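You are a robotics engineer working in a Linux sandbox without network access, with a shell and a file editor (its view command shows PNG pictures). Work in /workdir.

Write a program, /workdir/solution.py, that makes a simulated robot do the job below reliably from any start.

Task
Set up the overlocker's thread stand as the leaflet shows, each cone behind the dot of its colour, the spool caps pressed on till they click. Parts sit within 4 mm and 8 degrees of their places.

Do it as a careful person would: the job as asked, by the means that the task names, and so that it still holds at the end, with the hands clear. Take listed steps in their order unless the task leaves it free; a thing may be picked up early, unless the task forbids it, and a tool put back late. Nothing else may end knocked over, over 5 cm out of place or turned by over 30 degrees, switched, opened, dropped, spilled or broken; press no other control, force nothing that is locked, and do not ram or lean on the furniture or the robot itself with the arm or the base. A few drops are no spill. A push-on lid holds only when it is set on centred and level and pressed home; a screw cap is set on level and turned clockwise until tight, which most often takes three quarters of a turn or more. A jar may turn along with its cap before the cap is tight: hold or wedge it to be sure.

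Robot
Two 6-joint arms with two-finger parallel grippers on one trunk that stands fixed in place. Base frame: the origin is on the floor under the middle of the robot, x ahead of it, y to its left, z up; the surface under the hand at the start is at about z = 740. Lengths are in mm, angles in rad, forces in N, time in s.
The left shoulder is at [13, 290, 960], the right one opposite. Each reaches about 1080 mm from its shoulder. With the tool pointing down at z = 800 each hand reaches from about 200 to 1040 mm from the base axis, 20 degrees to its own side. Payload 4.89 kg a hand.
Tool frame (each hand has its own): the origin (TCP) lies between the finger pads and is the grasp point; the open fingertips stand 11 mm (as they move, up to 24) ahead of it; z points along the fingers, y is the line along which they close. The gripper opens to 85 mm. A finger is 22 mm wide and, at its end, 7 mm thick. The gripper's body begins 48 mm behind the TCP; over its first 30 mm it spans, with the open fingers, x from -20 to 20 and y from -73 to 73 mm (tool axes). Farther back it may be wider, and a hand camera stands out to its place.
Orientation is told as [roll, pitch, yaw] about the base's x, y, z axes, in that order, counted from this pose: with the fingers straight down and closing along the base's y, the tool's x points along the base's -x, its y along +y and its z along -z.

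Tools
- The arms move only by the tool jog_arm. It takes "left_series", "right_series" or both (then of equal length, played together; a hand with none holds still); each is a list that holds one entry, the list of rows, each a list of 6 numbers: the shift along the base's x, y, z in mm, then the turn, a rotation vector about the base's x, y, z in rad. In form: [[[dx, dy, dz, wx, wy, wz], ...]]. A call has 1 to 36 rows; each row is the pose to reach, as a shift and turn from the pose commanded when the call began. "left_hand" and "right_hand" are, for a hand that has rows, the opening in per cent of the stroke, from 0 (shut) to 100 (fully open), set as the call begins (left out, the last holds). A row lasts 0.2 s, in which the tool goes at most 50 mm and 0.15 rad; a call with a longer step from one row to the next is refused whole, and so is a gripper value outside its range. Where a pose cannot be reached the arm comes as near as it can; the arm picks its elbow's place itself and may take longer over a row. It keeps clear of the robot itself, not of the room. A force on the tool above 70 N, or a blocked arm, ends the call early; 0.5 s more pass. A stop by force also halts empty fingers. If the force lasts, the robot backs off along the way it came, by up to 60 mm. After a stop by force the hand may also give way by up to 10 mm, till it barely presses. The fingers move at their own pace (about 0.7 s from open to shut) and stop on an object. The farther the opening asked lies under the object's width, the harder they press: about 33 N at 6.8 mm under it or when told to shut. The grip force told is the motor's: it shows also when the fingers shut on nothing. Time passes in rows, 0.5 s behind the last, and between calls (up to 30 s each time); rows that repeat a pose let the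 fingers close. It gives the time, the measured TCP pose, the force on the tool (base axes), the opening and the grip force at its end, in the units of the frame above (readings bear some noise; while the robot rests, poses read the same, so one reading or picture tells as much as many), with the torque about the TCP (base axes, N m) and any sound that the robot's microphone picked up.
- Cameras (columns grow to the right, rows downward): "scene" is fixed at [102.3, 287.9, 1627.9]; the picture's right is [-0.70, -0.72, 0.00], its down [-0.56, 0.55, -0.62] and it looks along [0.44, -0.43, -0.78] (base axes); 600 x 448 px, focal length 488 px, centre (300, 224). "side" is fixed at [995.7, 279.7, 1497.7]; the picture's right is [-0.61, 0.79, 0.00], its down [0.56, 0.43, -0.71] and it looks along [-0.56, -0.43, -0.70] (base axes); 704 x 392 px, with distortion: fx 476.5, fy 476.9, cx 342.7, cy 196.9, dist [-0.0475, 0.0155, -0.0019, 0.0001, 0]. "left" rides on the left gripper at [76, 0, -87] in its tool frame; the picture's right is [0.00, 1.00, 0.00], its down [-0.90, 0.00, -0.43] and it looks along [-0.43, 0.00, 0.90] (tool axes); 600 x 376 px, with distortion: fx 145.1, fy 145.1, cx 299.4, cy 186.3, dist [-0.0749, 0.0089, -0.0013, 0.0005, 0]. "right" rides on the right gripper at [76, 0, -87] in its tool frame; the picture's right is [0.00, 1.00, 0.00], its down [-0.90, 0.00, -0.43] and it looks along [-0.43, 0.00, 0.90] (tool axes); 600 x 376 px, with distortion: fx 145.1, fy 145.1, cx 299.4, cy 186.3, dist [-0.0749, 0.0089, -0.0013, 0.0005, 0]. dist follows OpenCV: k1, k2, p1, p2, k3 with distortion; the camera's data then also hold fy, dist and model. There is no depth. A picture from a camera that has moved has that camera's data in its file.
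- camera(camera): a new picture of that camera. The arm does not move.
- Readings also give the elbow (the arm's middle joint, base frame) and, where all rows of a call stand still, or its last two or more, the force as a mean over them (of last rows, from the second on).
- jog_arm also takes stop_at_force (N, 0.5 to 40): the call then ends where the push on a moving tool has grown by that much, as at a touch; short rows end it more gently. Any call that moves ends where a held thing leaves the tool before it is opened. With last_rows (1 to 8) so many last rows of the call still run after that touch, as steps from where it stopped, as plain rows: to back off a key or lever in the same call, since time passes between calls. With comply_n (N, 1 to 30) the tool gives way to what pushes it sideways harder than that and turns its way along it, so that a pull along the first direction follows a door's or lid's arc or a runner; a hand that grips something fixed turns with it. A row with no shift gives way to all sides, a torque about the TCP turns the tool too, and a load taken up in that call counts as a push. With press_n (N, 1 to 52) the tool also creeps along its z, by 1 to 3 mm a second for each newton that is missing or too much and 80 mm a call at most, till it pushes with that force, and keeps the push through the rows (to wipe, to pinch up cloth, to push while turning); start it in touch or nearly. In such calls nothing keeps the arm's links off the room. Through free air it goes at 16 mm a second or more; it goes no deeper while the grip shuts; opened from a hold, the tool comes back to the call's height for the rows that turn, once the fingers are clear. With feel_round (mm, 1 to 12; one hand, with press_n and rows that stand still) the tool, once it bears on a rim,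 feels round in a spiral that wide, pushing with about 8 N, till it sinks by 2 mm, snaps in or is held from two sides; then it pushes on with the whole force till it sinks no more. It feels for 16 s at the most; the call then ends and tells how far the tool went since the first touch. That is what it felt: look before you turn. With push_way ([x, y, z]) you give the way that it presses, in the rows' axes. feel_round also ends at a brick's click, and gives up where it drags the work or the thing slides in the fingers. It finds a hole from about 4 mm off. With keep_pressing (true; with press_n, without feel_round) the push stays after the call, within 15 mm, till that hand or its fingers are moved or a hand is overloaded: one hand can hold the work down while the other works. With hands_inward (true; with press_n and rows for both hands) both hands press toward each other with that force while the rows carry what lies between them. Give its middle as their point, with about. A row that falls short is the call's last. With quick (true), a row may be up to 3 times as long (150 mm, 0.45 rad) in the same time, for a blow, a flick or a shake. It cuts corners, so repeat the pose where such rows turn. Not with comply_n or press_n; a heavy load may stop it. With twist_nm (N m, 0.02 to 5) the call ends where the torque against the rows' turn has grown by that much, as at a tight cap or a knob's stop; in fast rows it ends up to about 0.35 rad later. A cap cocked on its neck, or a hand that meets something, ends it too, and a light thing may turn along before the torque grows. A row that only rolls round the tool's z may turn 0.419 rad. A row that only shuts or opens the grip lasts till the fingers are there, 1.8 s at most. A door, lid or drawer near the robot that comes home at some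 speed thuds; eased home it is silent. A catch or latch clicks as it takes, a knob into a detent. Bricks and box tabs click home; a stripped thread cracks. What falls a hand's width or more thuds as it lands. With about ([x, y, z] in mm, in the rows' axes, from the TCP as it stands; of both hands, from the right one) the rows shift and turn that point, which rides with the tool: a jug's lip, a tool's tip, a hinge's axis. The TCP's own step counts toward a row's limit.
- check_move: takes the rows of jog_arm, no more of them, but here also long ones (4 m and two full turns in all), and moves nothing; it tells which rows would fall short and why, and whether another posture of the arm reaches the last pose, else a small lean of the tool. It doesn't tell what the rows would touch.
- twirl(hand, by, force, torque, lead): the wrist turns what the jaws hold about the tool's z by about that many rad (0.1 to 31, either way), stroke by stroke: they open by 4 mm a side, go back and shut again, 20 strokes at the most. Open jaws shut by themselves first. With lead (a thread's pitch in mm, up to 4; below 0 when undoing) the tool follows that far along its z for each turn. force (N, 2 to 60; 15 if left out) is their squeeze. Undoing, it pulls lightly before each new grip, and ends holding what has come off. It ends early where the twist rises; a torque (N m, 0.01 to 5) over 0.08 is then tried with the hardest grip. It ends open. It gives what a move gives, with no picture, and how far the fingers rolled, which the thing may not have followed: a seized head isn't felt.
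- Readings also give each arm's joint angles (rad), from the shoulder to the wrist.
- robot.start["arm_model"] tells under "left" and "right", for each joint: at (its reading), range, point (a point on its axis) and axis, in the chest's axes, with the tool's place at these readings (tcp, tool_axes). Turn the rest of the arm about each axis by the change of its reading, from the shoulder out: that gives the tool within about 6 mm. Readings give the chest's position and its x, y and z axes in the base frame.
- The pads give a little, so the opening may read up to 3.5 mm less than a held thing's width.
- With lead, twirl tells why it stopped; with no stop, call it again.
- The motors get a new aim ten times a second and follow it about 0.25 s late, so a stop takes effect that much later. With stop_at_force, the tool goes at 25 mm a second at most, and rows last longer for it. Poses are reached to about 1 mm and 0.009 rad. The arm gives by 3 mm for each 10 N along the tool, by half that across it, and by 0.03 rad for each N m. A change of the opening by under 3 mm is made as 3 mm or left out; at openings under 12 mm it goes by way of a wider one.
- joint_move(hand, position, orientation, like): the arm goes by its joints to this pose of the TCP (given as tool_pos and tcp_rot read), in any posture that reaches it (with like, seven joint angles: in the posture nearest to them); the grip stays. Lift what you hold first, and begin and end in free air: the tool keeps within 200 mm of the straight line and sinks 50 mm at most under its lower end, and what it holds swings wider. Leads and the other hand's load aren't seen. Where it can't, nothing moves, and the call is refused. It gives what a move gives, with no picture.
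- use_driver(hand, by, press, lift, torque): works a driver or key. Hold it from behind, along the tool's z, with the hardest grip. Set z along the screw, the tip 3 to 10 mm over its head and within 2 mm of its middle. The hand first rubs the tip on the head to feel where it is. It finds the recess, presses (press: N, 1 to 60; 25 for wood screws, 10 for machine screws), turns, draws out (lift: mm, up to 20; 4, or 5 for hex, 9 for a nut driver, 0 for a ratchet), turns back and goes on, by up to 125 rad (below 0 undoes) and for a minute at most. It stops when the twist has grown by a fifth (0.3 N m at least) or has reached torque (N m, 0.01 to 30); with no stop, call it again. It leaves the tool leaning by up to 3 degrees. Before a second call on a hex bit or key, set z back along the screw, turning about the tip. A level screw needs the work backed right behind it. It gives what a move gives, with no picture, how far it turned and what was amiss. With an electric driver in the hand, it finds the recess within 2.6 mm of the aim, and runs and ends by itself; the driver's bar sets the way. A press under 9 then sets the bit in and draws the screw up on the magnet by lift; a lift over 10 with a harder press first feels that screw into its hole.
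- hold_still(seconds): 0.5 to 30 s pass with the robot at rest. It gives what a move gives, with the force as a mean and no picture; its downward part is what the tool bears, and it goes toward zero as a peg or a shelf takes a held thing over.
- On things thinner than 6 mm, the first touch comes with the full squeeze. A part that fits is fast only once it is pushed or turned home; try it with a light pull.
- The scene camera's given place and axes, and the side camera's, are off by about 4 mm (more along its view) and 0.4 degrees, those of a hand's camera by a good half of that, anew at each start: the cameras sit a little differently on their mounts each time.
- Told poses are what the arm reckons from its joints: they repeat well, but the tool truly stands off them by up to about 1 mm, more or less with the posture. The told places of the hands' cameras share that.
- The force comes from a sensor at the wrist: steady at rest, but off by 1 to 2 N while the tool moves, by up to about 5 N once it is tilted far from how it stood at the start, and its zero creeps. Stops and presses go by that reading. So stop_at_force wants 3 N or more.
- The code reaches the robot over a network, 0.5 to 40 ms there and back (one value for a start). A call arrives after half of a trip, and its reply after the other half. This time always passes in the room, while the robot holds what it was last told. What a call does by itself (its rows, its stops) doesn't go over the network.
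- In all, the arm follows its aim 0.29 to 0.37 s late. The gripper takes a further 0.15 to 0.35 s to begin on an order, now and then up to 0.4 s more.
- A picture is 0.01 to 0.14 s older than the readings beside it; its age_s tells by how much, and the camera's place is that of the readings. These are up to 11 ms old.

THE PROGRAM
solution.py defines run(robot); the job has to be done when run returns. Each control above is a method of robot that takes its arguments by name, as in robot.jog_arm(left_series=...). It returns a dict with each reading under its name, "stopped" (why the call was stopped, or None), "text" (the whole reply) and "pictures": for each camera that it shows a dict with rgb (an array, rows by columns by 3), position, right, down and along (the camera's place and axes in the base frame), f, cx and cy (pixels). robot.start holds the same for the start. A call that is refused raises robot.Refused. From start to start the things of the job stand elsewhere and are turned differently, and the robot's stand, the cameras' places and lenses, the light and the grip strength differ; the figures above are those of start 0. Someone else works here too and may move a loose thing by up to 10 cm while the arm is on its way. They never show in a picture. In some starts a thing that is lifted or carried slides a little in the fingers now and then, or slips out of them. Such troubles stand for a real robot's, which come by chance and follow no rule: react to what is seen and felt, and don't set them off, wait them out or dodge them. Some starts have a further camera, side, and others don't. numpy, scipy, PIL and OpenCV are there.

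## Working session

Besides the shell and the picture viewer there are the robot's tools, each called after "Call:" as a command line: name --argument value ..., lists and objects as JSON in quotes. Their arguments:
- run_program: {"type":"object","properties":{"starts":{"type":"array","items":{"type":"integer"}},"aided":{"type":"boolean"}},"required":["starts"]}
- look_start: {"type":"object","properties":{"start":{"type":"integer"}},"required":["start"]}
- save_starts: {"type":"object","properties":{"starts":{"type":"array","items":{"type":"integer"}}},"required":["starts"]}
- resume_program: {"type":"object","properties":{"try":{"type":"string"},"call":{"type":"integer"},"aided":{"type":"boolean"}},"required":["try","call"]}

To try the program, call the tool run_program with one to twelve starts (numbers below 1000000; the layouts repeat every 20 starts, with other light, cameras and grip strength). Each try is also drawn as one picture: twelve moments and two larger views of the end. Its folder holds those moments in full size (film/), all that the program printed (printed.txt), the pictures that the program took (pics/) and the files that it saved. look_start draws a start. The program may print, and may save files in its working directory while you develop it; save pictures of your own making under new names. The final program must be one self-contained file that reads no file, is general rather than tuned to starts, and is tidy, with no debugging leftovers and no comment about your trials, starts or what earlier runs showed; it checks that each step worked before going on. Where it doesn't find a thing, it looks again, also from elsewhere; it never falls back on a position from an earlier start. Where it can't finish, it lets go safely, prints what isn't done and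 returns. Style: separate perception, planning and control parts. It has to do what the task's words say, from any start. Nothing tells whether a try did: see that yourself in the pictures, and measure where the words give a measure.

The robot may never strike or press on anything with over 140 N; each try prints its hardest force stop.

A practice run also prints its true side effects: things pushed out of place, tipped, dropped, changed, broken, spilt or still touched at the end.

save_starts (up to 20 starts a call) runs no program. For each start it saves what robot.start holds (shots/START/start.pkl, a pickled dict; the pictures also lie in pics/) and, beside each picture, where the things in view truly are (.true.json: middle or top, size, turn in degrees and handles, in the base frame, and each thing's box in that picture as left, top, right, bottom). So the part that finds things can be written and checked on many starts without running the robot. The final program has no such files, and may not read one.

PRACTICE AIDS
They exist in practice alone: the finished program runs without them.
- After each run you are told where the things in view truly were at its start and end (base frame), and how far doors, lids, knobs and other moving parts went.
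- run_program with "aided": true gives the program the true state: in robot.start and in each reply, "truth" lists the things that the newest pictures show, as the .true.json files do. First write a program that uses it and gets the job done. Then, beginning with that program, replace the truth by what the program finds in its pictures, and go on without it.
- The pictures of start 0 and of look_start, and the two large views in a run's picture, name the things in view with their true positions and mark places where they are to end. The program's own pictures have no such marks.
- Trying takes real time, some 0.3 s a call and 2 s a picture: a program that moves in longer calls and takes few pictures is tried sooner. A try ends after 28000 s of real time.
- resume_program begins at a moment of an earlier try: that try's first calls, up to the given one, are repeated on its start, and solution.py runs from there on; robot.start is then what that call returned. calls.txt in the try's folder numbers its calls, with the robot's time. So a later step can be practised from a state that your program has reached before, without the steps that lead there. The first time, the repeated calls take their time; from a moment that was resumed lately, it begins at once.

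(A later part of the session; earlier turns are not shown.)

```bash
cd /workdir; wc -l src/*.py; awk 'length>110 {print FILENAME": "FNR}' src/*.py
```

```text
   389 src/a_geometry.py
   430 src/b_view.py
   339 src/c_scene.py
   427 src/d_plan.py
   150 src/e_control.py
   617 src/f_job.py
  2352 total
src/d_plan.py: 275
```

```bash
cd /workdir; cat src/a_geometry.py src/b_view.py
```

```text
"""Sets up an overlocker's thread stand with a two-armed robot.

The order is the leaflet's: spindles, cone holders, cones, spool caps, mast, thread guide.
Lengths are in mm, angles in rad, forces in N.

  Geometry    poses and the shapes of the parts and of the hand
  Perception  finds the shapes in the hand cameras' pictures and measures their poses
  Planning    chooses grips and paths
  Control     moves the arms, by sight and by touch
  Job         the steps of the leaflet, their checks and the ways out of mishaps
"""
import collections
import contextlib
import copy
import functools
import itertools
import re
from dataclasses import dataclass

import cv2
import numpy as np
from scipy.ndimage import maximum_filter1d
from scipy.spatial import cKDTree
from scipy.spatial.transform import Rotation

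# ======================================================================================
# Geometry
# ======================================================================================

X, Y, Z = np.eye(3)


def unit(v):
    return v / np.maximum(np.linalg.norm(v, axis=-1, keepdims=True), 1e-9)


def turn(vector):
    return Rotation.from_rotvec(vector).as_matrix()


def turn_between(a, b):
    """The shortest turn that takes the direction a to the direction b."""
    axis = np.cross(a, b)
    if np.linalg.norm(axis) < 1e-6:
        axis = np.cross(a, X if abs(a[0]) < 0.9 else Y)
    return turn(unit(axis) * angle_between(a, b))


def angle_between(a, b):
    return float(np.arccos(np.clip(a @ b, -1, 1)))


def wrap(angle):
    return (angle + np.pi) % (2 * np.pi) - np.pi


class Pose:
    """A position p and a rotation matrix R."""

    def __init__(self, p=(0, 0, 0), R=np.eye(3)):
        self.p = np.array(p, float)
        self.R = np.array(R, float)

    def __mul__(self, other):
        return Pose(self.apply(other.p), self.R @ other.R)

    def apply(self, points):
        return np.asarray(points) @ self.R.T + self.p

    def local(self, points):
        return (np.asarray(points) - self.p) @ self.R

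    def inverse(self):
        return Pose(-self.p @ self.R, self.R.T)

    def shifted(self, shift):
        return Pose(self.p + shift, self.R)

    def at_height(self, z):
        return Pose([self.p[0], self.p[1], z], self.R)

    def turn_to(self, other):
        return Rotation.from_matrix(other.R @ self.R.T).as_rotvec()

    def toward(self, other, share):
        return Pose(self.p + share * (other.p - self.p), turn(share * self.turn_to(other)) @ self.R)

    @property
    def axis(self):
        return self.R[:, 2]

    @property
    def yaw(self):
        return float(np.arctan2(self.R[1, 0], self.R[0, 0]))


def line(a, b, step):
    """Evenly spread points between a and b, and the direction at each."""
    a, b = np.asarray(a, float), np.asarray(b, float)
    count = max(1, round(np.linalg.norm(b - a) / step))
    shares = (np.arange(count) + 0.5) / count
    return a + shares[:, None] * (b - a), np.tile(unit(b - a), (count, 1))


def ring(radius, height, count):
    """Evenly spread points on a circle round the z axis, and the direction at each."""
    angles = np.arange(count) * 2 * np.pi / count
    cos, sin = np.cos(angles), np.sin(angles)
    return (np.c_[radius * cos, radius * sin, np.full(count, height)],
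            np.c_[-sin, cos, np.zeros(count)])


def stacked(pieces):
    """Joins a list of equally built tuples of arrays into one such tuple."""
    return tuple(np.concatenate(column) for column in zip(*pieces))


class Lathe:
    """A solid turned round the z axis.

    The profile runs outward along the bottom, up the outside and back in, as rows of
    (radius, height, whether that corner shows as an edge, material up to the next corner).
    """
    CELL = 0.2

    def __init__(self, profile):
        corners = np.array([row[:2] for row in profile], float)
        self.faces = [(a, b, unit(np.array([b[1] - a[1], a[0] - b[0]])), row[3])
                      for a, b, row in zip(corners, np.roll(corners, -1, 0), profile)]
        self.rings = stacked([self._ring(row, self.faces[i - 1], self.faces[i])
                              for i, row in enumerate(profile)])
        radius, height = corners.max(0)
        self.low, self.high = np.array([-radius, -radius, 0]), np.array([radius, radius, height])
        section = np.zeros((int(height / self.CELL) + 12, int(radius / self.CELL) + 12), np.uint8)
        cv2.fillPoly(section, [np.round(corners / self.CELL + [0, 5]).astype(np.int32)], 1)
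        self.section = cv2.erode(section, np.ones((5, 5), np.uint8)) > 0

    @staticmethod
    def _ring(corner, *faces):
        """A corner's points, their directions, its sharpness and the normals of the faces that meet there."""
        radius, height, sharp, _ = corner
        points, ways = ring(radius, height, int(12 + 1.5 * radius))
        normals = [out * np.cross(ways, Z) + up * Z for _, _, (out, up), _ in faces]
        return points, ways, np.full(len(points), sharp), np.stack(normals, 1)

    def contains(self, points):
        rows, columns = self.section.shape
        column = (np.hypot(points[..., 0], points[..., 1]) / self.CELL + 0.5).astype(int)
        row = (points[..., 2] / self.CELL + 5.5).astype(int)
        return self.section[np.clip(row, 0, rows - 1), np.minimum(column, columns - 1)]

    def edges(self, eye):
        points, ways, sharp, normals = self.rings
        facing = (normals * (eye - points)[:, None]).sum(2) > 0
        shows = sharp | ((facing[:, 0] != facing[:, 1]) & (np.hypot(points[:, 0], points[:, 1]) > 6))
        found = [(points[shows], ways[shows])]
        distance, bearing = np.hypot(eye[0], eye[1]), np.arctan2(eye[1], eye[0])
        for (r0, h0), (r1, h1), (out, up), _ in self.faces:
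            if out < 0.3 or abs(h1 - h0) < 4:
                continue
            cos = (out * r0 - up * (eye[2] - h0)) / (out * distance + 1e-9)
            if abs(cos) < 1:
                for angle in bearing + np.arccos(cos) * np.array([-1, 1]):
                    way = np.array([np.cos(angle), np.sin(angle), 0])
                    found.append(line(r0 * way + h0 * Z, r1 * way + h1 * Z, 3))
        return stacked(found)

    def patches(self):
        for a, b, (out, up), material in self.faces:
            if material:
                for radius, height in line(a, b, 12)[0]:
                    points = ring(radius, height, 10)[0]
                    normals = out * unit(points * [1, 1, 0]) + up * Z
                    yield points, normals, np.full(len(points), material)


class Block:
    """A box along the axes."""

    def __init__(self, low, high, material=None, step=7):
        self.low, self.high = np.minimum(low, high) * 1.0, np.maximum(low, high) * 1.0
        self.material = material
        self.corners = np.array(list(itertools.product(*zip(self.low, self.high))))
        self.creases = stacked([line(a, b, min(step, np.linalg.norm(b - a) / 2))
                                for a, b in itertools.combinations(self.corners, 2)
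                                if np.count_nonzero(a != b) == 1])

    def contains(self, points, margin=-0.3):
        return np.all((points > self.low - margin) & (points < self.high + margin), axis=-1)

    def edges(self, eye):
        return self.creases

    def patches(self):
        if not self.material:
            return
        for axis, side in itertools.product(range(3), (-1, 1)):
            ticks = [line([a], [b], 25)[0][:, 0] for a, b in zip(self.low, self.high)]
            ticks[axis] = [self.high[axis] if side > 0 else self.low[axis]]
            points = np.array(list(itertools.product(*ticks)))
            yield (points, np.tile(side * np.eye(3)[axis], (len(points), 1)),
                   np.full(len(points), self.material))


class Wire(Block):
    """A box that takes up room but is too thin to show."""

    def edges(self, eye):
        return np.zeros((0, 3)), np.zeros((0, 3))


class Mark:
    """A level round or square outline without bulk: a dot, a hole's mouth, an eye."""

    def __init__(self, middle, radius, material=None, square=False):
        self.low = self.high = np.array(middle, float)
        self.material = material
        if square:
            corners = radius * np.array([X + Y, Y - X, -X - Y, X - Y])
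            points, ways = stacked([line(a, b, 3) for a, b in zip(corners, np.roll(corners, 1, 0))])
        else:
            points, ways = ring(radius, 0, 12)
        self.creases = points + middle, ways

    def contains(self, points):
        return np.zeros(points.shape[:-1], bool)

    def edges(self, eye):
        return self.creases

    def patches(self):
        for normal in (Z, -Z) if self.material else ():
            points = self.low + 0.7 * (self.creases[0][::2] - self.low)
            yield points, np.tile(normal, (len(points), 1)), np.full(len(points), self.material)


class Shape:
    """The form of a thing. Its origin is the middle of its foot as it stands upright."""

    def __init__(self, name, solids, handling=None, step=3.0):
        self.name, self.solids, self.handling = name, solids, handling
        self.round = isinstance(solids[0], Lathe)
        self.low = np.min([solid.low for solid in solids], axis=0)
        self.high = np.max([solid.high for solid in solids], axis=0)
        self.height = self.high[2]
        self.middle = self.height / 2 * Z
        patches = [patch for solid in solids for patch in solid.patches()]
        self.patches = stacked(patches) if patches else None
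        self.skin = self._skin(step)
        self.bulk = np.concatenate([self.skin * [share, share, 1] for share in
                                    ((1, 0.65, 0.3) if self.round and self.high[0] > 10 else (1,))])
        self.radius = np.linalg.norm(self.skin - self.middle, axis=1).max()

    def contains(self, points):
        inside = np.zeros(points.shape[:-1], bool)
        near = np.all((points > self.low) & (points < self.high), axis=-1)
        inside[near] = np.any([solid.contains(points[near]) for solid in self.solids], axis=0)
        return inside

    def encloses(self, points):
        """Which points lie within the shape's box or, of a round one, its cylinder."""
        inside = np.all((points > self.low - 1) & (points < self.high + 1), axis=-1)
        if self.round:
            inside &= np.hypot(points[:, 0], points[:, 1]) < self.high[0] + 1
        return inside

    def edges(self, eye):
        """Points on the edges and outlines that an eye there may see, with their directions."""
        return stacked([solid.edges(eye) for solid in self.solids])

    def _skin(self, step):
        """Points spread over the surface."""
        points = []
        for solid in self.solids:
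            if isinstance(solid, Lathe):
                for a, b, _, _ in solid.faces:
                    points += [ring(r, h, int(2 * r) + 1)[0] for r, h in [a, *line(a, b, step)[0]]]
            elif isinstance(solid, Block):
                ticks = [np.linspace(a, b, int((b - a) / step) + 2)
                         for a, b in zip(solid.low, solid.high)]
                grid = np.stack(np.meshgrid(*ticks), -1).reshape(-1, 3)
                points.append(grid[~solid.contains(grid)])
            else:
                points.append(solid.creases[0])
        return np.concatenate(points)


@dataclass(frozen=True)
class Handling:
    """How a part is held, and how it behaves when it is let go."""
    lowest: float           # from above, the fingers come down to this height over its foot
    width: float            # what lies between the pads then
    waist: float            # from the side or from below it is held at this height
    girth: float            # what lies between the pads then
    spare: float            # the jaws open this much wider
    rests: tuple = ()       # the angles from upright at which it can lie
    rights: tuple = ()      # the angles from which it settles upright on the table
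    symmetry: int = 24      # so many spins about its axis leave it the same
    sides: tuple = (0,)     # the different ways in which the jaws may close across it


COLOURS = ("blue", "red", "green", "yellow")
SLOTS = (-96, -32, 32, 96)  # the places along the base's y; the dots lie toward its -x
SPINDLE_X, DOT_X, MAST_X = -8, -42, 36
BASE_HEIGHT, HOLE_DEPTH, MAT_THICKNESS = 24, 18, 9
RACK_HOLES = (-90, -45, 0, 45, 90)


def cone_shape(colour):
    return Shape(colour + " cone", [Lathe([
        (19, 0, True, "pale"), (22.6, 0, True, None), (22.6, 3, True, None), (18.5, 3, False, None),
        (19.9, 5, True, None), (20.5, 8, False, colour), (19, 56, False, colour),
        (14.6, 61, True, None), (15, 66, True, "pale"), (11.5, 66, True, None)])],
        Handling(34, 39.5, 33, 40.5, 22, rests=(1.64, np.pi), rights=(0, 0.2)))


BASE = Shape("base", [
    Block((-52, -135, 0), (52, 135, BASE_HEIGHT), "white"), Mark((MAST_X, 0, BASE_HEIGHT), 5.3, square=True),
    *[Mark((SPINDLE_X, y, BASE_HEIGHT), 5.4) for y in SLOTS],
    *[Mark((DOT_X, y, BASE_HEIGHT), 6.5, "coloured") for y in SLOTS]])
MAT = Shape("mat", [Block((-160, -400, 0), (160, 400, MAT_THICKNESS), "brown")], step=20)
RACK = Shape("rack", [Block((-18, -108, 0), (18, 108, 16), "metal"),
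                      *[Mark((0, y, 16), 5.5) for y in RACK_HOLES]])
SPINDLE = Shape("spindle", [Lathe([     # the shaft's flanks mirror what it lies on, so it looks slim
    (0, 0, False, None), (5, 0, False, None), (4.2, 0.1, True, "steel"), (4.2, 83.9, False, None),
    (5, 84, True, "dark"), (5, 96, True, "dark"), (0, 96, False, None)])],
    Handling(57, 10, 48, 10, 17, rests=(np.pi / 2,)))
HOLDER = Shape("cone holder", [Lathe([
    (5.3, 0, True, "grey"), (22, 0, True, None), (22, 4, True, "grey"), (10.8, 4, True, "grey"),
    (10.8, 17, False, "grey"), (8.5, 26, True, None), (5.3, 26, True, None)])],
    Handling(7, 21.6, 2, 44, 22, rests=(2.12, np.pi), rights=(0, 0.3, 0.6)))
CONES = {colour: cone_shape(colour) for colour in COLOURS}
CAP = Shape("spool cap", [Lathe([
    (6.3, 0, True, "dark"), (8.3, 0, False, "dark"), (11.6, 6.5, False, "dark"), (16, 6.5, True, None),
    (16, 9.5, False, "dark"), (9.5, 9.5, True, "dark"), (9.2, 22, False, "dark"), (0, 22, False, None),
    (0, 14, False, None), (5.2, 14, False, None)])],
    Handling(11.5, 20, 8.5, 32, 22, rests=(0.77, 2.03, np.pi), rights=(0, 0.35)))
MAST = Shape("mast", [Block((-5, -5, 0), (5, 5, 150), "steel", step=4)],
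             Handling(112, 10, 75, 10, 17, rests=(np.pi / 2,), symmetry=4))
RODS = (SPINDLE, MAST)
EYES, EYE_WIDTH = np.array([(SPINDLE_X - MAST_X, y, 4) for y in SLOTS]), 11
GUIDE = Shape("thread guide", [
    Block((-11, -11, 0), (11, 11, 20), "white", step=4), Block((-6, -104, 0), (6, 104, 12), "white"),
    Mark((0, 0, 0), 5.3, square=True), *[Wire((-38, y - 1, 3), (-6, y + 1, 5)) for y in SLOTS],
    *[Mark(eye, EYE_WIDTH / 2, "coloured") for eye in EYES]],
    Handling(3, 22, 10, 22, 24, rests=(np.pi / 2, np.pi), rights=(0, 0.3), symmetry=1,
             sides=(-np.pi / 2, np.pi / 2)))
< truncated lines 348-538 >
...ATERIALS.items()}
        hue, strength = np.arctan2(self.tint[..., 1], self.tint[..., 0]), np.linalg.norm(self.tint, axis=2)
        for colour, (usual, leeway, least) in HUES.items():
            self.maps[colour] = as_bytes((np.abs(hue - usual) < leeway) & (strength > least))
        self.maps["coloured"] = np.max([self.maps[colour] for colour in COLOURS], axis=0)
        self.maps["steel"] = self.maps["metal"] | (self.maps["brown"] & 178)    # it may mirror the mat
        self.maps["edge"] = as_bytes(np.linalg.norm(self.direction, axis=2) ** 2)

    def _prepare_clear_area(self):
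        self.clear = np.zeros(self.level.shape, np.uint8)
        self.clear[3:-3, 3:-3] = 255
        self.framed = self.clear.copy()
        for block in self.hand:
            pixels = self.project(self.tool.apply(np.r_[block.corners, block.creases[0]]))
            cv2.fillConvexPoly(self.clear, cv2.convexHull(pixels.round().astype(np.int32)), 0)
        self.clear = cv2.erode(self.clear, np.ones((5, 5), np.uint8))

    def without(self, things):
        """The same view with the edges of those things rubbed out."""
        view = copy.copy(self)
        view.kept = self.kept.copy()
        for thing in things:
            points, normals = self.outline(thing, [other for other in things if other is not thing])
            pixels, along = self.project(points), 3 * normals[:, ::-1] * [-1, 1]
            strokes = np.stack([pixels - along, pixels + along], 1)
            cv2.polylines(view.kept, strokes.round().astype(np.int32), False, 0, 2)
        view.direction = self.direction * (view.kept[..., None] > 0)
        view.maps = {**self.maps, "edge": self.maps["edge"] & view.kept}
        return view

    def project(self, points):
        inside = self.camera.local(points).astype(np.float32)
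        depth = np.maximum(inside[..., 2], 1)
        x, y = inside[..., 0] / depth, inside[..., 1] / depth
        k1, k2, p1, p2, k3 = self.distortion
        r2 = np.minimum(x * x + y * y, 9)
        radial = 1 + r2 * (k1 + r2 * (k2 + r2 * k3))
        return np.stack([x * radial + 2 * p1 * x * y + p2 * (r2 + 2 * x * x),
                         y * radial + 2 * p2 * x * y + p1 * (r2 + 2 * y * y)],
                        -1) * self.focal + self.middle

    def sees(self, points, things):
        """Which points are in the picture and hidden neither by the hand nor by the things."""
        pixels = self.project(points)
        seen = sample(self.framed, pixels) > 0.99
        rays = self.camera.p - points
        lengths = np.linalg.norm(rays, axis=1, keepdims=True)
        rays = rays / lengths
        beside_hand = sample(self.clear, pixels) > 0.99
        beyond_hand = self.tool.local(points)[:, 2] > 30
        seen &= beside_hand | ~beyond_hand
        steps = np.r_[1:30:1.5, 30:210:3.0]
        trails = points[:, None] + np.minimum(steps, lengths - 30)[..., None] * rays[:, None]
        for thing in things:
            offsets = thing.centre - points
            along = np.maximum(np.einsum("ij,ij->i", offsets, rays), 0)
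            test = seen & (np.einsum("ij,ij->i", offsets, offsets) - along ** 2 < thing.shape.radius ** 2)
            if test.any():
                seen[test] = ~thing.shape.contains(thing.pose.local(trails[test])).any(1)
        test = seen & ~beside_hand
        for block in self.hand if test.any() else ():
            seen[test] &= ~block.contains(self.tool.local(trails[test]), margin=1.0).any(1)
        return seen

    def outline(self, thing, others):
        """The thing's visible edge points, and the edges' normals there in the picture."""
        points, ways = thing.shape.edges(thing.pose.local(self.camera.p))
        points, ways = thing.pose.apply(points), ways @ thing.pose.R.T
        seen = self.sees(points, [thing, *others])
        points, ways = points[seen], ways[seen]
        along = unit(self.project(points + ways) - self.project(points - ways))
        return points, along[:, ::-1] * [-1, 1]

    def faces(self, thing, others):
        """Points on the thing's visible faces, and their materials."""
        points, normals, materials = thing.shape.patches
        points, normals = thing.pose.apply(points), normals @ thing.pose.R.T
        seen = (unit(self.camera.p - points) * normals).sum(1) > 0.25
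        seen[seen] = self.sees(points[seen], [thing, *others])
        return points[seen], materials[seen]

    def match(self, points, normals, reach):
        """How far along each normal the picture's edge lies, in pixels, and how distinct it is."""
        offsets = np.arange(-reach - 0.25, reach + 0.3, 0.25)
        pixels = self.project(points)[:, None] + offsets[:, None] * normals[:, None]
        across = sum(sample(d, pixels) * normals[:, None, i, None] for i, d in enumerate(self.gradient))
        strength = np.linalg.norm(across, axis=2)
        strength = cv2.GaussianBlur(strength, (5, 1), 1.5) / sample(self.level, pixels).mean(1)[:, None]
        before, here, after = strength[:, :-2], strength[:, 1:-1], strength[:, 2:]
        merit = (here >= before) * (here > after) * np.sqrt(here) * np.exp(-(offsets[1:-1] / reach) ** 2)
        best = np.arange(len(points)), merit.argmax(1)
        bend = np.minimum(before[best] - 2 * here[best] + after[best], -1e-9)
        found = offsets[1:-1][best[1]] + 0.25 * np.clip((before - after)[best] / (2 * bend), -1, 1)
        return found, (merit[best] > 0) * here[best] ** 2 / (here[best] ** 2 + (2 * self.noise) ** 2)

    def slopes(self, points, normals):
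        """How many pixels along its normal each point moves per mm along the base's axes."""
        moves = self.project(points[:, None] + np.eye(3)) - self.project(points[:, None] - np.eye(3))
        return (moves * normals[:, None]).sum(2) / 2


def rate(thing, views, others=(), shifts=np.zeros((1, 3))):
    """How well the pictures show the thing, from 0 to 1, for each of some small shifts of it."""
    edges, weight, colours = [], 1e-9, {}
    for view in views:
        points, normals = view.outline(thing, others)
        doubled = np.c_[normals[:, 0] ** 2 - normals[:, 1] ** 2, 2 * normals.prod(1)]
        pixels = view.project(shifts[:, None] + points)
        edges.append((sample(view.direction, pixels) * doubled).sum(2))
        weight += (0.4 + 0.6 * sample(view.kept, pixels)).sum(1)
        points, materials = view.faces(thing, others)
        for name in set(materials):
            pixels = view.project(shifts[:, None] + points[materials == name])
            colours.setdefault(name, []).append(sample(view.maps[name], pixels))
    edges = np.hstack(edges)
    if edges.shape[1] < 15 or not colours:
        return np.zeros(len(shifts))
    shares = [(np.hstack(hits).sum(1) + 0.5) / (np.hstack(hits).shape[1] + 1) for hits in colours.values()]
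    return edges.sum(1).clip(0) / weight * np.prod(shares, axis=0) ** (0.5 / len(shares))


def robust_step(slopes, misses, weights, state, spread, scale=2.0):
    """The least-squares change of the state that edge misses ask for; those beyond the scale count less.

    The state is the deviation from what was expected, the spread that expectation's sigma.
    """
    step = np.zeros(len(state))
    for _ in range(5):
        trust = weights / (1 + ((misses - slopes @ step) / scale) ** 2) ** 2
        stiffness = slopes.T @ (trust[:, None] * slopes) + np.diag(spread ** -2.0)
        step = np.linalg.solve(stiffness, slopes.T @ (trust * misses) - state / spread ** 2)
        scale = max(0.7, 0.6 * scale)
    return step


def nudged(pose, change, pivot, axes):
    """The pose shifted and turned about the pivot by six numbers that count along the axes."""
    rotation = turn(axes @ change[3:])
    return Pose(pivot + rotation @ (pose.p - pivot) + axes @ change[:3], rotation @ pose.R)


def lever_slopes(slopes, points, pivot, axes):
    return np.c_[slopes @ axes, np.cross(points - pivot, slopes) @ axes]


def refine(thing, views, spread, others=(), axes=np.eye(3), pivot=None, reaches=(4, 3, 2, 1.5, 1.5)):
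    """The thing with its edges laid on the pictures' edges.

    The spread tells how freely it may shift along the axes and turn about them.
    """
    pivot = thing.centre if pivot is None else pivot
    state, fitted = np.zeros(6), thing
    for reach in reaches:
        rows = []
        for view in views:
            points, normals = view.outline(fitted, others)
            if len(points):
                slopes = lever_slopes(view.slopes(points, normals), points, pivot + axes @ state[:3], axes)
                rows.append((slopes, *view.match(points, normals, reach)))
        if not rows:
            break
        state += robust_step(*stacked(rows), state, np.array(spread, float))
        fitted = Thing(thing.shape, nudged(thing.pose, state, pivot, axes))
    return Thing(thing.shape, fitted.pose, float(rate(fitted, views, others)[0]))


def snapped_to(thing, views, spread, others):
    """Like refine, for a thing that may be a centimetre off."""
    shifts = 3.0 * np.array(list(itertools.product(range(-3, 4), repeat=3)))
    scores = rate(thing, views, others, shifts) - 0.002 * np.linalg.norm(shifts, axis=1)
    return refine(Thing(thing.shape, thing.pose.shifted(shifts[scores.argmax()])), views, spread, others,
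                  reaches=(5, 3, 2))


def jolted(thing, chance):
    """The thing turned at random, so that its surface moves by some millimetres."""
    squares = (thing.shape.skin - thing.shape.middle).var(0)
    angles = chance.normal(size=3) * 5 / np.sqrt(squares.sum() - squares)
    return Thing(thing.shape, nudged(thing.pose, np.r_[0, 0, 0, angles], thing.centre, thing.pose.R))


def sighted(thing, view):
    """The thing as that view alone shows it, up to some 25 mm from where it is thought to be."""
    shifts = np.array(list(itertools.product(*[np.arange(-24, 25, 2)] * 2, (-8, 0, 8))))
    leading = shifts[np.argsort(-rate(thing, [view], (), shifts))[:5]]
    return max((refine(Thing(thing.shape, thing.pose.shifted(shift)), [view], (5, 5, 5, 0.005, 0.005, 0.05))
                for shift in leading), key=lambda fit: fit.score)


def calibrate(base, views):
    """Fits the base and the camera's mount to views from several sides; gives both.

    The first rounds make the views agree on where each shows the base, the later ones go by its edges.
    """
    spread = np.array([10, 10, 10, 0.004, 0.004, 0.1, 2, 2, 2, 0.004, 0.004, 0.004])
    sightings = [view.camera.inverse() * sighted(base, view).pose for view in views]
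    state, fitted, mount = np.zeros(12), base, Pose()
    for reach in (0, 0, 3, 2, 1.5, 1.5, 1.5):
        rows = []
        for view, sighting in zip(views, sightings):
            view.camera = view.told * mount
            points, normals = view.outline(fitted, ())
            slopes = view.slopes(points, normals)
            shown = view.project((view.camera * sighting * fitted.pose.inverse()).apply(points))
            rough = ((shown - view.project(points)) * normals).sum(1), np.ones(len(points))
            rows.append((np.c_[lever_slopes(slopes, points, fitted.centre, np.eye(3)),
                               -lever_slopes(slopes, points, view.camera.p, view.camera.R)],
                         *(view.match(points, normals, reach) if reach else rough)))
        state += robust_step(*stacked(rows), state, spread, 2 if reach else 30)
        fitted = Thing(base.shape, nudged(base.pose, state[:6], base.centre, np.eye(3)))
        mount = Pose(state[6:9], turn(state[9:]))
    fitted.score = float(rate(fitted, views)[0])
    return fitted, mount


def probes_of(shape, stance):
    """Points of the shape that show from above in that stance, by the map they should show on."""
    eye = stance.local(stance.apply(shape.middle) + [20, 30, 500])
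    points, normals, materials = shape.patches
    upper = normals @ stance.R[2] > (-0.1 if shape in RODS and stance.axis[2] > 0.9 else 0.3)
    groups = {name: points[upper & (materials == name)] for name in set(materials[upper])}
    groups["edge"] = shape.edges(eye)[0]
    probes = {}
    for name, points in groups.items():
        trails = points[:, None] + np.arange(1, 40, 2.0)[:, None] * unit(eye - points)[:, None]
        points = points[~shape.contains(trails).any(1)]
        if len(points):
            probes[name] = stance.apply(points[::1 + len(points) // 30])
    return probes


def best_first(things):
    return sorted(things, key=lambda thing: -thing.score)


def likely_poses(shape, views, stances, middle, reach, step, count):
    """A quick sweep over a grid for the poses that colours and edges suggest, a few at each place."""
    border = int(2 * shape.radius / step) + 2
    columns, rows = (np.broadcast_to(reach, 2) / step).astype(int)
    xs = middle[0] + step * np.arange(-columns - border, columns + border + 1)
    ys = middle[1] + step * np.arange(-rows - border, rows + border + 1)

    @functools.lru_cache(maxsize=None)
    def layer(name, height):
        points = np.stack(np.meshgrid(xs, ys, [height], indexing="ij"), -1)[:, :, 0]
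        shown = sum(sample(np.dstack([view.maps[name] & view.clear, view.clear]), view.project(points))
                    for view in views)
        return (shown[..., 0] + 0.03) / (shown[..., 1] + 0.1)

    found = []
    for index, stance in enumerate(stances):
        promise = 1.0
        for name, points in probes_of(shape, stance).items():
            cells = np.round(points / step).astype(int) + [border, border, 0]
            promise = promise * sum(layer(name, k * step)[i:i + 2 * columns + 1, j:j + 2 * rows + 1]
                                    for i, j, k in cells) / len(cells)
        i, j = np.nonzero(promise >= cv2.dilate(promise, np.ones((7, 7))))
        peaks = np.c_[promise[i, j], np.full(len(i), index), xs[i + border], ys[j + border]]
        found.append(peaks[np.argsort(-peaks[:, 0])[:count]])
    found = np.concatenate(found)
    poses, taken = [], collections.Counter()
    for _, index, x, y in found[np.argsort(-found[:, 0], kind="stable")]:
        pose = stances[int(index)].shifted([x, y, 0])
        place = (*pose.apply(shape.middle)[:2] // 40, round(2 * pose.axis[2]))
        taken[place] += 1
        if taken[place] <= 7:
            poses.append(pose)
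            if len(poses) == count:
                break
    return poses


def search(shape, views, stances, middle, reach, others=(), step=3.0, count=100):
    """Rough matches of the shape in any of the stances within reach of the middle, best first."""
    shifts = np.array(list(itertools.product(*[step * np.arange(-2, 2.1, 2 / 3)] * 2, [0])))
    found = []
    for pose in likely_poses(shape, views, stances, middle, reach, step, count):
        thing = Thing(shape, pose)
        if not any(thing.overlaps(other) for other in others):
            scores = rate(thing, views, others, shifts)
            found.append(Thing(shape, pose.shifted(shifts[scores.argmax()]), scores.max()))
    return best_first(found)
```

```bash
cd /workdir; sed -n 345,389p src/a_geometry.py; sed -n 1,150p src/b_view.py
```

```text
    *[Mark(eye, EYE_WIDTH / 2, "coloured") for eye in EYES]],
    Handling(3, 22, 10, 22, 24, rests=(np.pi / 2, np.pi), rights=(0, 0.3), symmetry=1,
             sides=(-np.pi / 2, np.pi / 2)))
FAINT = (*RODS, GUIDE)      # these hardly stand out against the base

DOWN = np.diag([-1.0, 1.0, -1.0])   # the tool's axes: fingers down, closing along the base's y
CAMERA = np.array([76.0, 0, -87])   # in the tool frame


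def fingertip_depth(gap):
    """How far the fingertips stand ahead of the TCP; they swing on links 57 mm long."""
    return 24 - 57 + np.sqrt(57 ** 2 - (gap / 2 - 5.4) ** 2)


def hand_blocks(gap):
    """The fingers, their links and the palm, in the tool frame."""
    tip, half = fingertip_depth(gap), gap / 2
    blocks = [((-20, -40, -50), (20, 40, -85))]
    for side in (-1, 1):
        blocks += [((-11, side * half, tip), (11, side * (half + 7.5), tip - 8)),
                   ((-11, side * half, tip - 7), (11, side * (half + 14), tip - 40)),
                   ((-20, side * (half - 1), tip - 38), (20, side * (half + 20), -80)),
                   ((-14, side * (half + 10), tip - 40), (14, side * (half + 36), tip - 60)),
                   ((-20, side * 20, -48), (20, side * (0.3 * gap + 55), -85))]
    return [Block(low, high) for low, high in blocks]


@functools.lru_cache(maxsize=None)
def hand_skin(gap):
    """Points all over the hand, its camera, its cable box and its wrist, in the tool frame."""
    behind = [Block((-42, -42, -76), (42, 42, -170)), Block((52, -23, -74), (106, 23, -122)),
              Block((-55, -18, -81), (-42, 18, -130)), Block((-58, -58, -170), (58, 58, -290))]
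    return np.r_[Shape("fingers", hand_blocks(gap), step=7).skin, Shape("wrist", behind, step=12).skin]


# The wrist: from the TCP to its last joint, on to the middle one, and sideways to the forearm's plane.
WRIST, WRIST_LINK, SIDESTEP = 242, 100, 134
JOINT_HOUSING = np.concatenate([ring(72 * np.sin(angle), -72 * np.cos(angle), int(2 + 32 * np.sin(angle)))[0]
                                for angle in np.linspace(0, np.pi / 2, 9)])


def resting(shape, angle, yaw, level):
    """The shape tipped over by the angle and lying on that level, its middle over the origin."""
    rotation = turn(yaw * Z) @ turn(angle * Y)
    return Pose(np.r_[-(rotation @ shape.middle)[:2], level - (shape.skin @ rotation[2]).min()], rotation)


# ======================================================================================
# Perception
# ======================================================================================

# A tint is (log(red / green), log(blue / green)) once the picture's white is 1.
# Colours: the direction of the tint, how far it may differ, and the least length of the tint.
HUES = {"blue": (1.8, 0.7, 0.11), "red": (0.0, 0.31, 0.17), "green": (-2.25, 0.65, 0.1),
        "yellow": (-1.22, 0.34, 0.17)}
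# Other materials: the ranges of the brightness and of the tint.
MATERIALS = {
    "brown": ((0.15, 0.8), (0.11, 0.27), (-0.22, -0.04)),
    "dark": ((0.0, 0.49), (-0.1, 0.1), (-0.1, 0.1)),
    "grey": ((0.2, 0.85), (-0.14, 0.05), (-0.01, 0.14)),
    "metal": ((0.2, 2.0), (-0.1, 0.11), (-0.1, 0.1)),
    "pale": ((0.3, 2.0), (-0.15, 0.18), (-0.22, 0.15)),
    "white": ((0.5, 2.0), (-0.08, 0.1), (-0.1, 0.08)),
}
WHITE_TO_PALM = np.array([6.6, 7.0, 7.55])  # how much brighter white things look than the hand


@dataclass(eq=False)
class Thing:
    shape: Shape
    pose: Pose
    score: float = 0.0
    tries: tuple = ()       # for each try to pick it up, the tool's pose then, if any
    examined: bool = False  # seen from several sides, and not touched since

    @property
    def centre(self):
        return self.pose.apply(self.shape.middle)

    @property
    def top(self):
        return self.pose.apply(self.shape.height * Z)

    @property
    def tilt(self):
        return angle_between(self.pose.axis, Z)

    @property
    def plausible(self):
        return self.score > (0.26 if self.shape in FAINT else 0.35)

    def skin(self):
        return self.pose.apply(self.shape.skin)

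    def bulk(self):
        """Points on the thing and in its hollow."""
        return self.pose.apply(self.shape.bulk)

    def laid(self, angle, level):
        """The thing put on that level at that angle from upright; an upright rod keeps its top's place."""
        axis = self.pose.axis
        if angle:
            heading = np.cross(self.pose.R[:, 1], Z) if self.shape is GUIDE else axis
            pose = resting(self.shape, angle, np.arctan2(heading[1], heading[0]), level)
            return Thing(self.shape, pose.shifted(self.centre * [1, 1, 0]))
        x, y, _ = self.top if self.shape in RODS else self.centre
        return Thing(self.shape, Pose([x, y, level], turn_between(axis, Z) @ self.pose.R))

    def distance(self, other):
        return float(np.linalg.norm(self.centre - other.centre))

    def gap_to(self, other):
        """How near the two come, seen from above."""
        return float(cKDTree(self.skin()[:, :2]).query(other.skin()[::5, :2])[0].min())

    def overlaps(self, other):
        """Whether a good part of one lies within the other, which two real things cannot do."""
        if self.distance(other) > self.shape.radius + other.shape.radius:
            return False
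        share = 0.25 if self.shape is other.shape else 0.5
        return any(a.shape.encloses(a.pose.local(b.pose.apply(b.shape.skin[::7]))).mean() > share
                   for a, b in ((self, other), (other, self)))


def white_of(rgb):
    """The colour of white things: the less reddish half of the picture's bright pixels."""
    pixels = rgb[::4, ::4].reshape(-1, 3) + 1
    sound = pixels[pixels.max(1) <= 250]
    if len(sound) < 0.8 * len(pixels):
        return burnt_white_of(rgb, sound)
    bright = sound[sound.sum(1) >= np.percentile(sound.sum(1), 65)]
    warmth = bright[:, 0] / bright[:, 2]
    return np.median(bright[warmth <= np.median(warmth)], axis=0)


def burnt_white_of(rgb, sound):
    """The same for an overexposed picture: by the hand's black palm, and by sound pixels of its tint."""
    rows, columns, _ = rgb.shape
    palm = rgb[-rows // 6:, 9 * columns // 20:11 * columns // 20].reshape(-1, 3)
    white = (np.median(palm, axis=0) + 1) * WHITE_TO_PALM
    greys = sound[(np.ptp(np.log(sound / white), axis=1) < 0.14) & (sound.max(1) > 150)]
    tint = np.median(greys / greys[:, 1:2], axis=0) if len(greys) > 30 else white / white[1]
    return np.float32(tint * max(white[1], 250 / tint.max()))


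def sample(image, pixels):
    """The image's values at an array of (column, row) places; zero outside of it, and 1 for a full byte."""
    flat = pixels.reshape(-1, 2).astype(np.float32)
    padded = np.pad(flat, ((0, 1000 - len(flat) % 1000), (0, 0))).reshape(-1, 1000, 2)
    values = cv2.remap(image, padded, None, cv2.INTER_LINEAR).reshape(-1, *image.shape[2:])[:len(flat)]
    values = values.reshape(pixels.shape[:-1] + image.shape[2:])
    return values / np.float32(255) if image.dtype == np.uint8 else values


def as_bytes(shares):
    return np.uint8(255 * shares)


class View:
    """One picture of a hand camera, with the camera's pose and the hand that is in the way."""

    def __init__(self, picture, tool, gap, mount=Pose()):
        axes = np.array([picture["right"], picture["down"], picture["along"]], float).T
        self.told = Pose(picture["position"], Rotation.from_matrix(axes).as_matrix())
        self.camera = self.told * mount
        self.tool, self.hand = tool, hand_blocks(gap)
        self.focal = np.float32([picture["f"], picture.get("fy", picture["f"])])
        self.middle = np.float32([picture["cx"], picture["cy"]])
        self.distortion = [float(k) for k in picture.get("dist", np.zeros(5))]
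        rgb = np.asarray(picture["rgb"], np.float32)
        balanced = rgb / white_of(rgb)
        image = np.where(rgb > 249, balanced.max(2, keepdims=True), balanced)   # burnt out is not tinted
        self._prepare_edges(image)
        self._prepare_materials(image)
        self._prepare_clear_area()

    def _prepare_edges(self, image):
        """Maps the colour gradient, and its doubled direction faded out where it is weak."""
        smooth = cv2.GaussianBlur(image, (0, 0), 0.6)
        dx = cv2.Scharr(smooth, cv2.CV_32F, 1, 0) / 32
        dy = cv2.Scharr(smooth, cv2.CV_32F, 0, 1) / 32
        self.gradient = dx, dy
        self.level = smooth.mean(2) + 0.1
        xx, yy, xy = ((a * b).sum(2) / self.level ** 2 for a, b in ((dx, dx), (dy, dy), (dx, dy)))
        self.noise = 0.03 + float(np.median(np.sqrt(xx + yy)))
        self.direction = np.dstack([xx - yy, 2 * xy]) / (xx + yy + self.noise ** 2)[..., None]
        self.kept = np.full(self.level.shape, 255, np.uint8)    # where edges are not rubbed out

    def _prepare_materials(self, image):
        smooth = cv2.GaussianBlur(image, (0, 0), 0.8)
        logs = np.log(smooth + 0.03)
        self.tint = logs[..., ::2] - logs[..., 1:2]
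        features = np.dstack([smooth.mean(2), self.tint])
        self.maps = {name: cv2.inRange(features, *np.transpose(ranges)) for name, ranges in MATERIALS.items()}
        hue, strength = np.arctan2(self.tint[..., 1], self.tint[..., 0]), np.linalg.norm(self.tint, axis=2)
```

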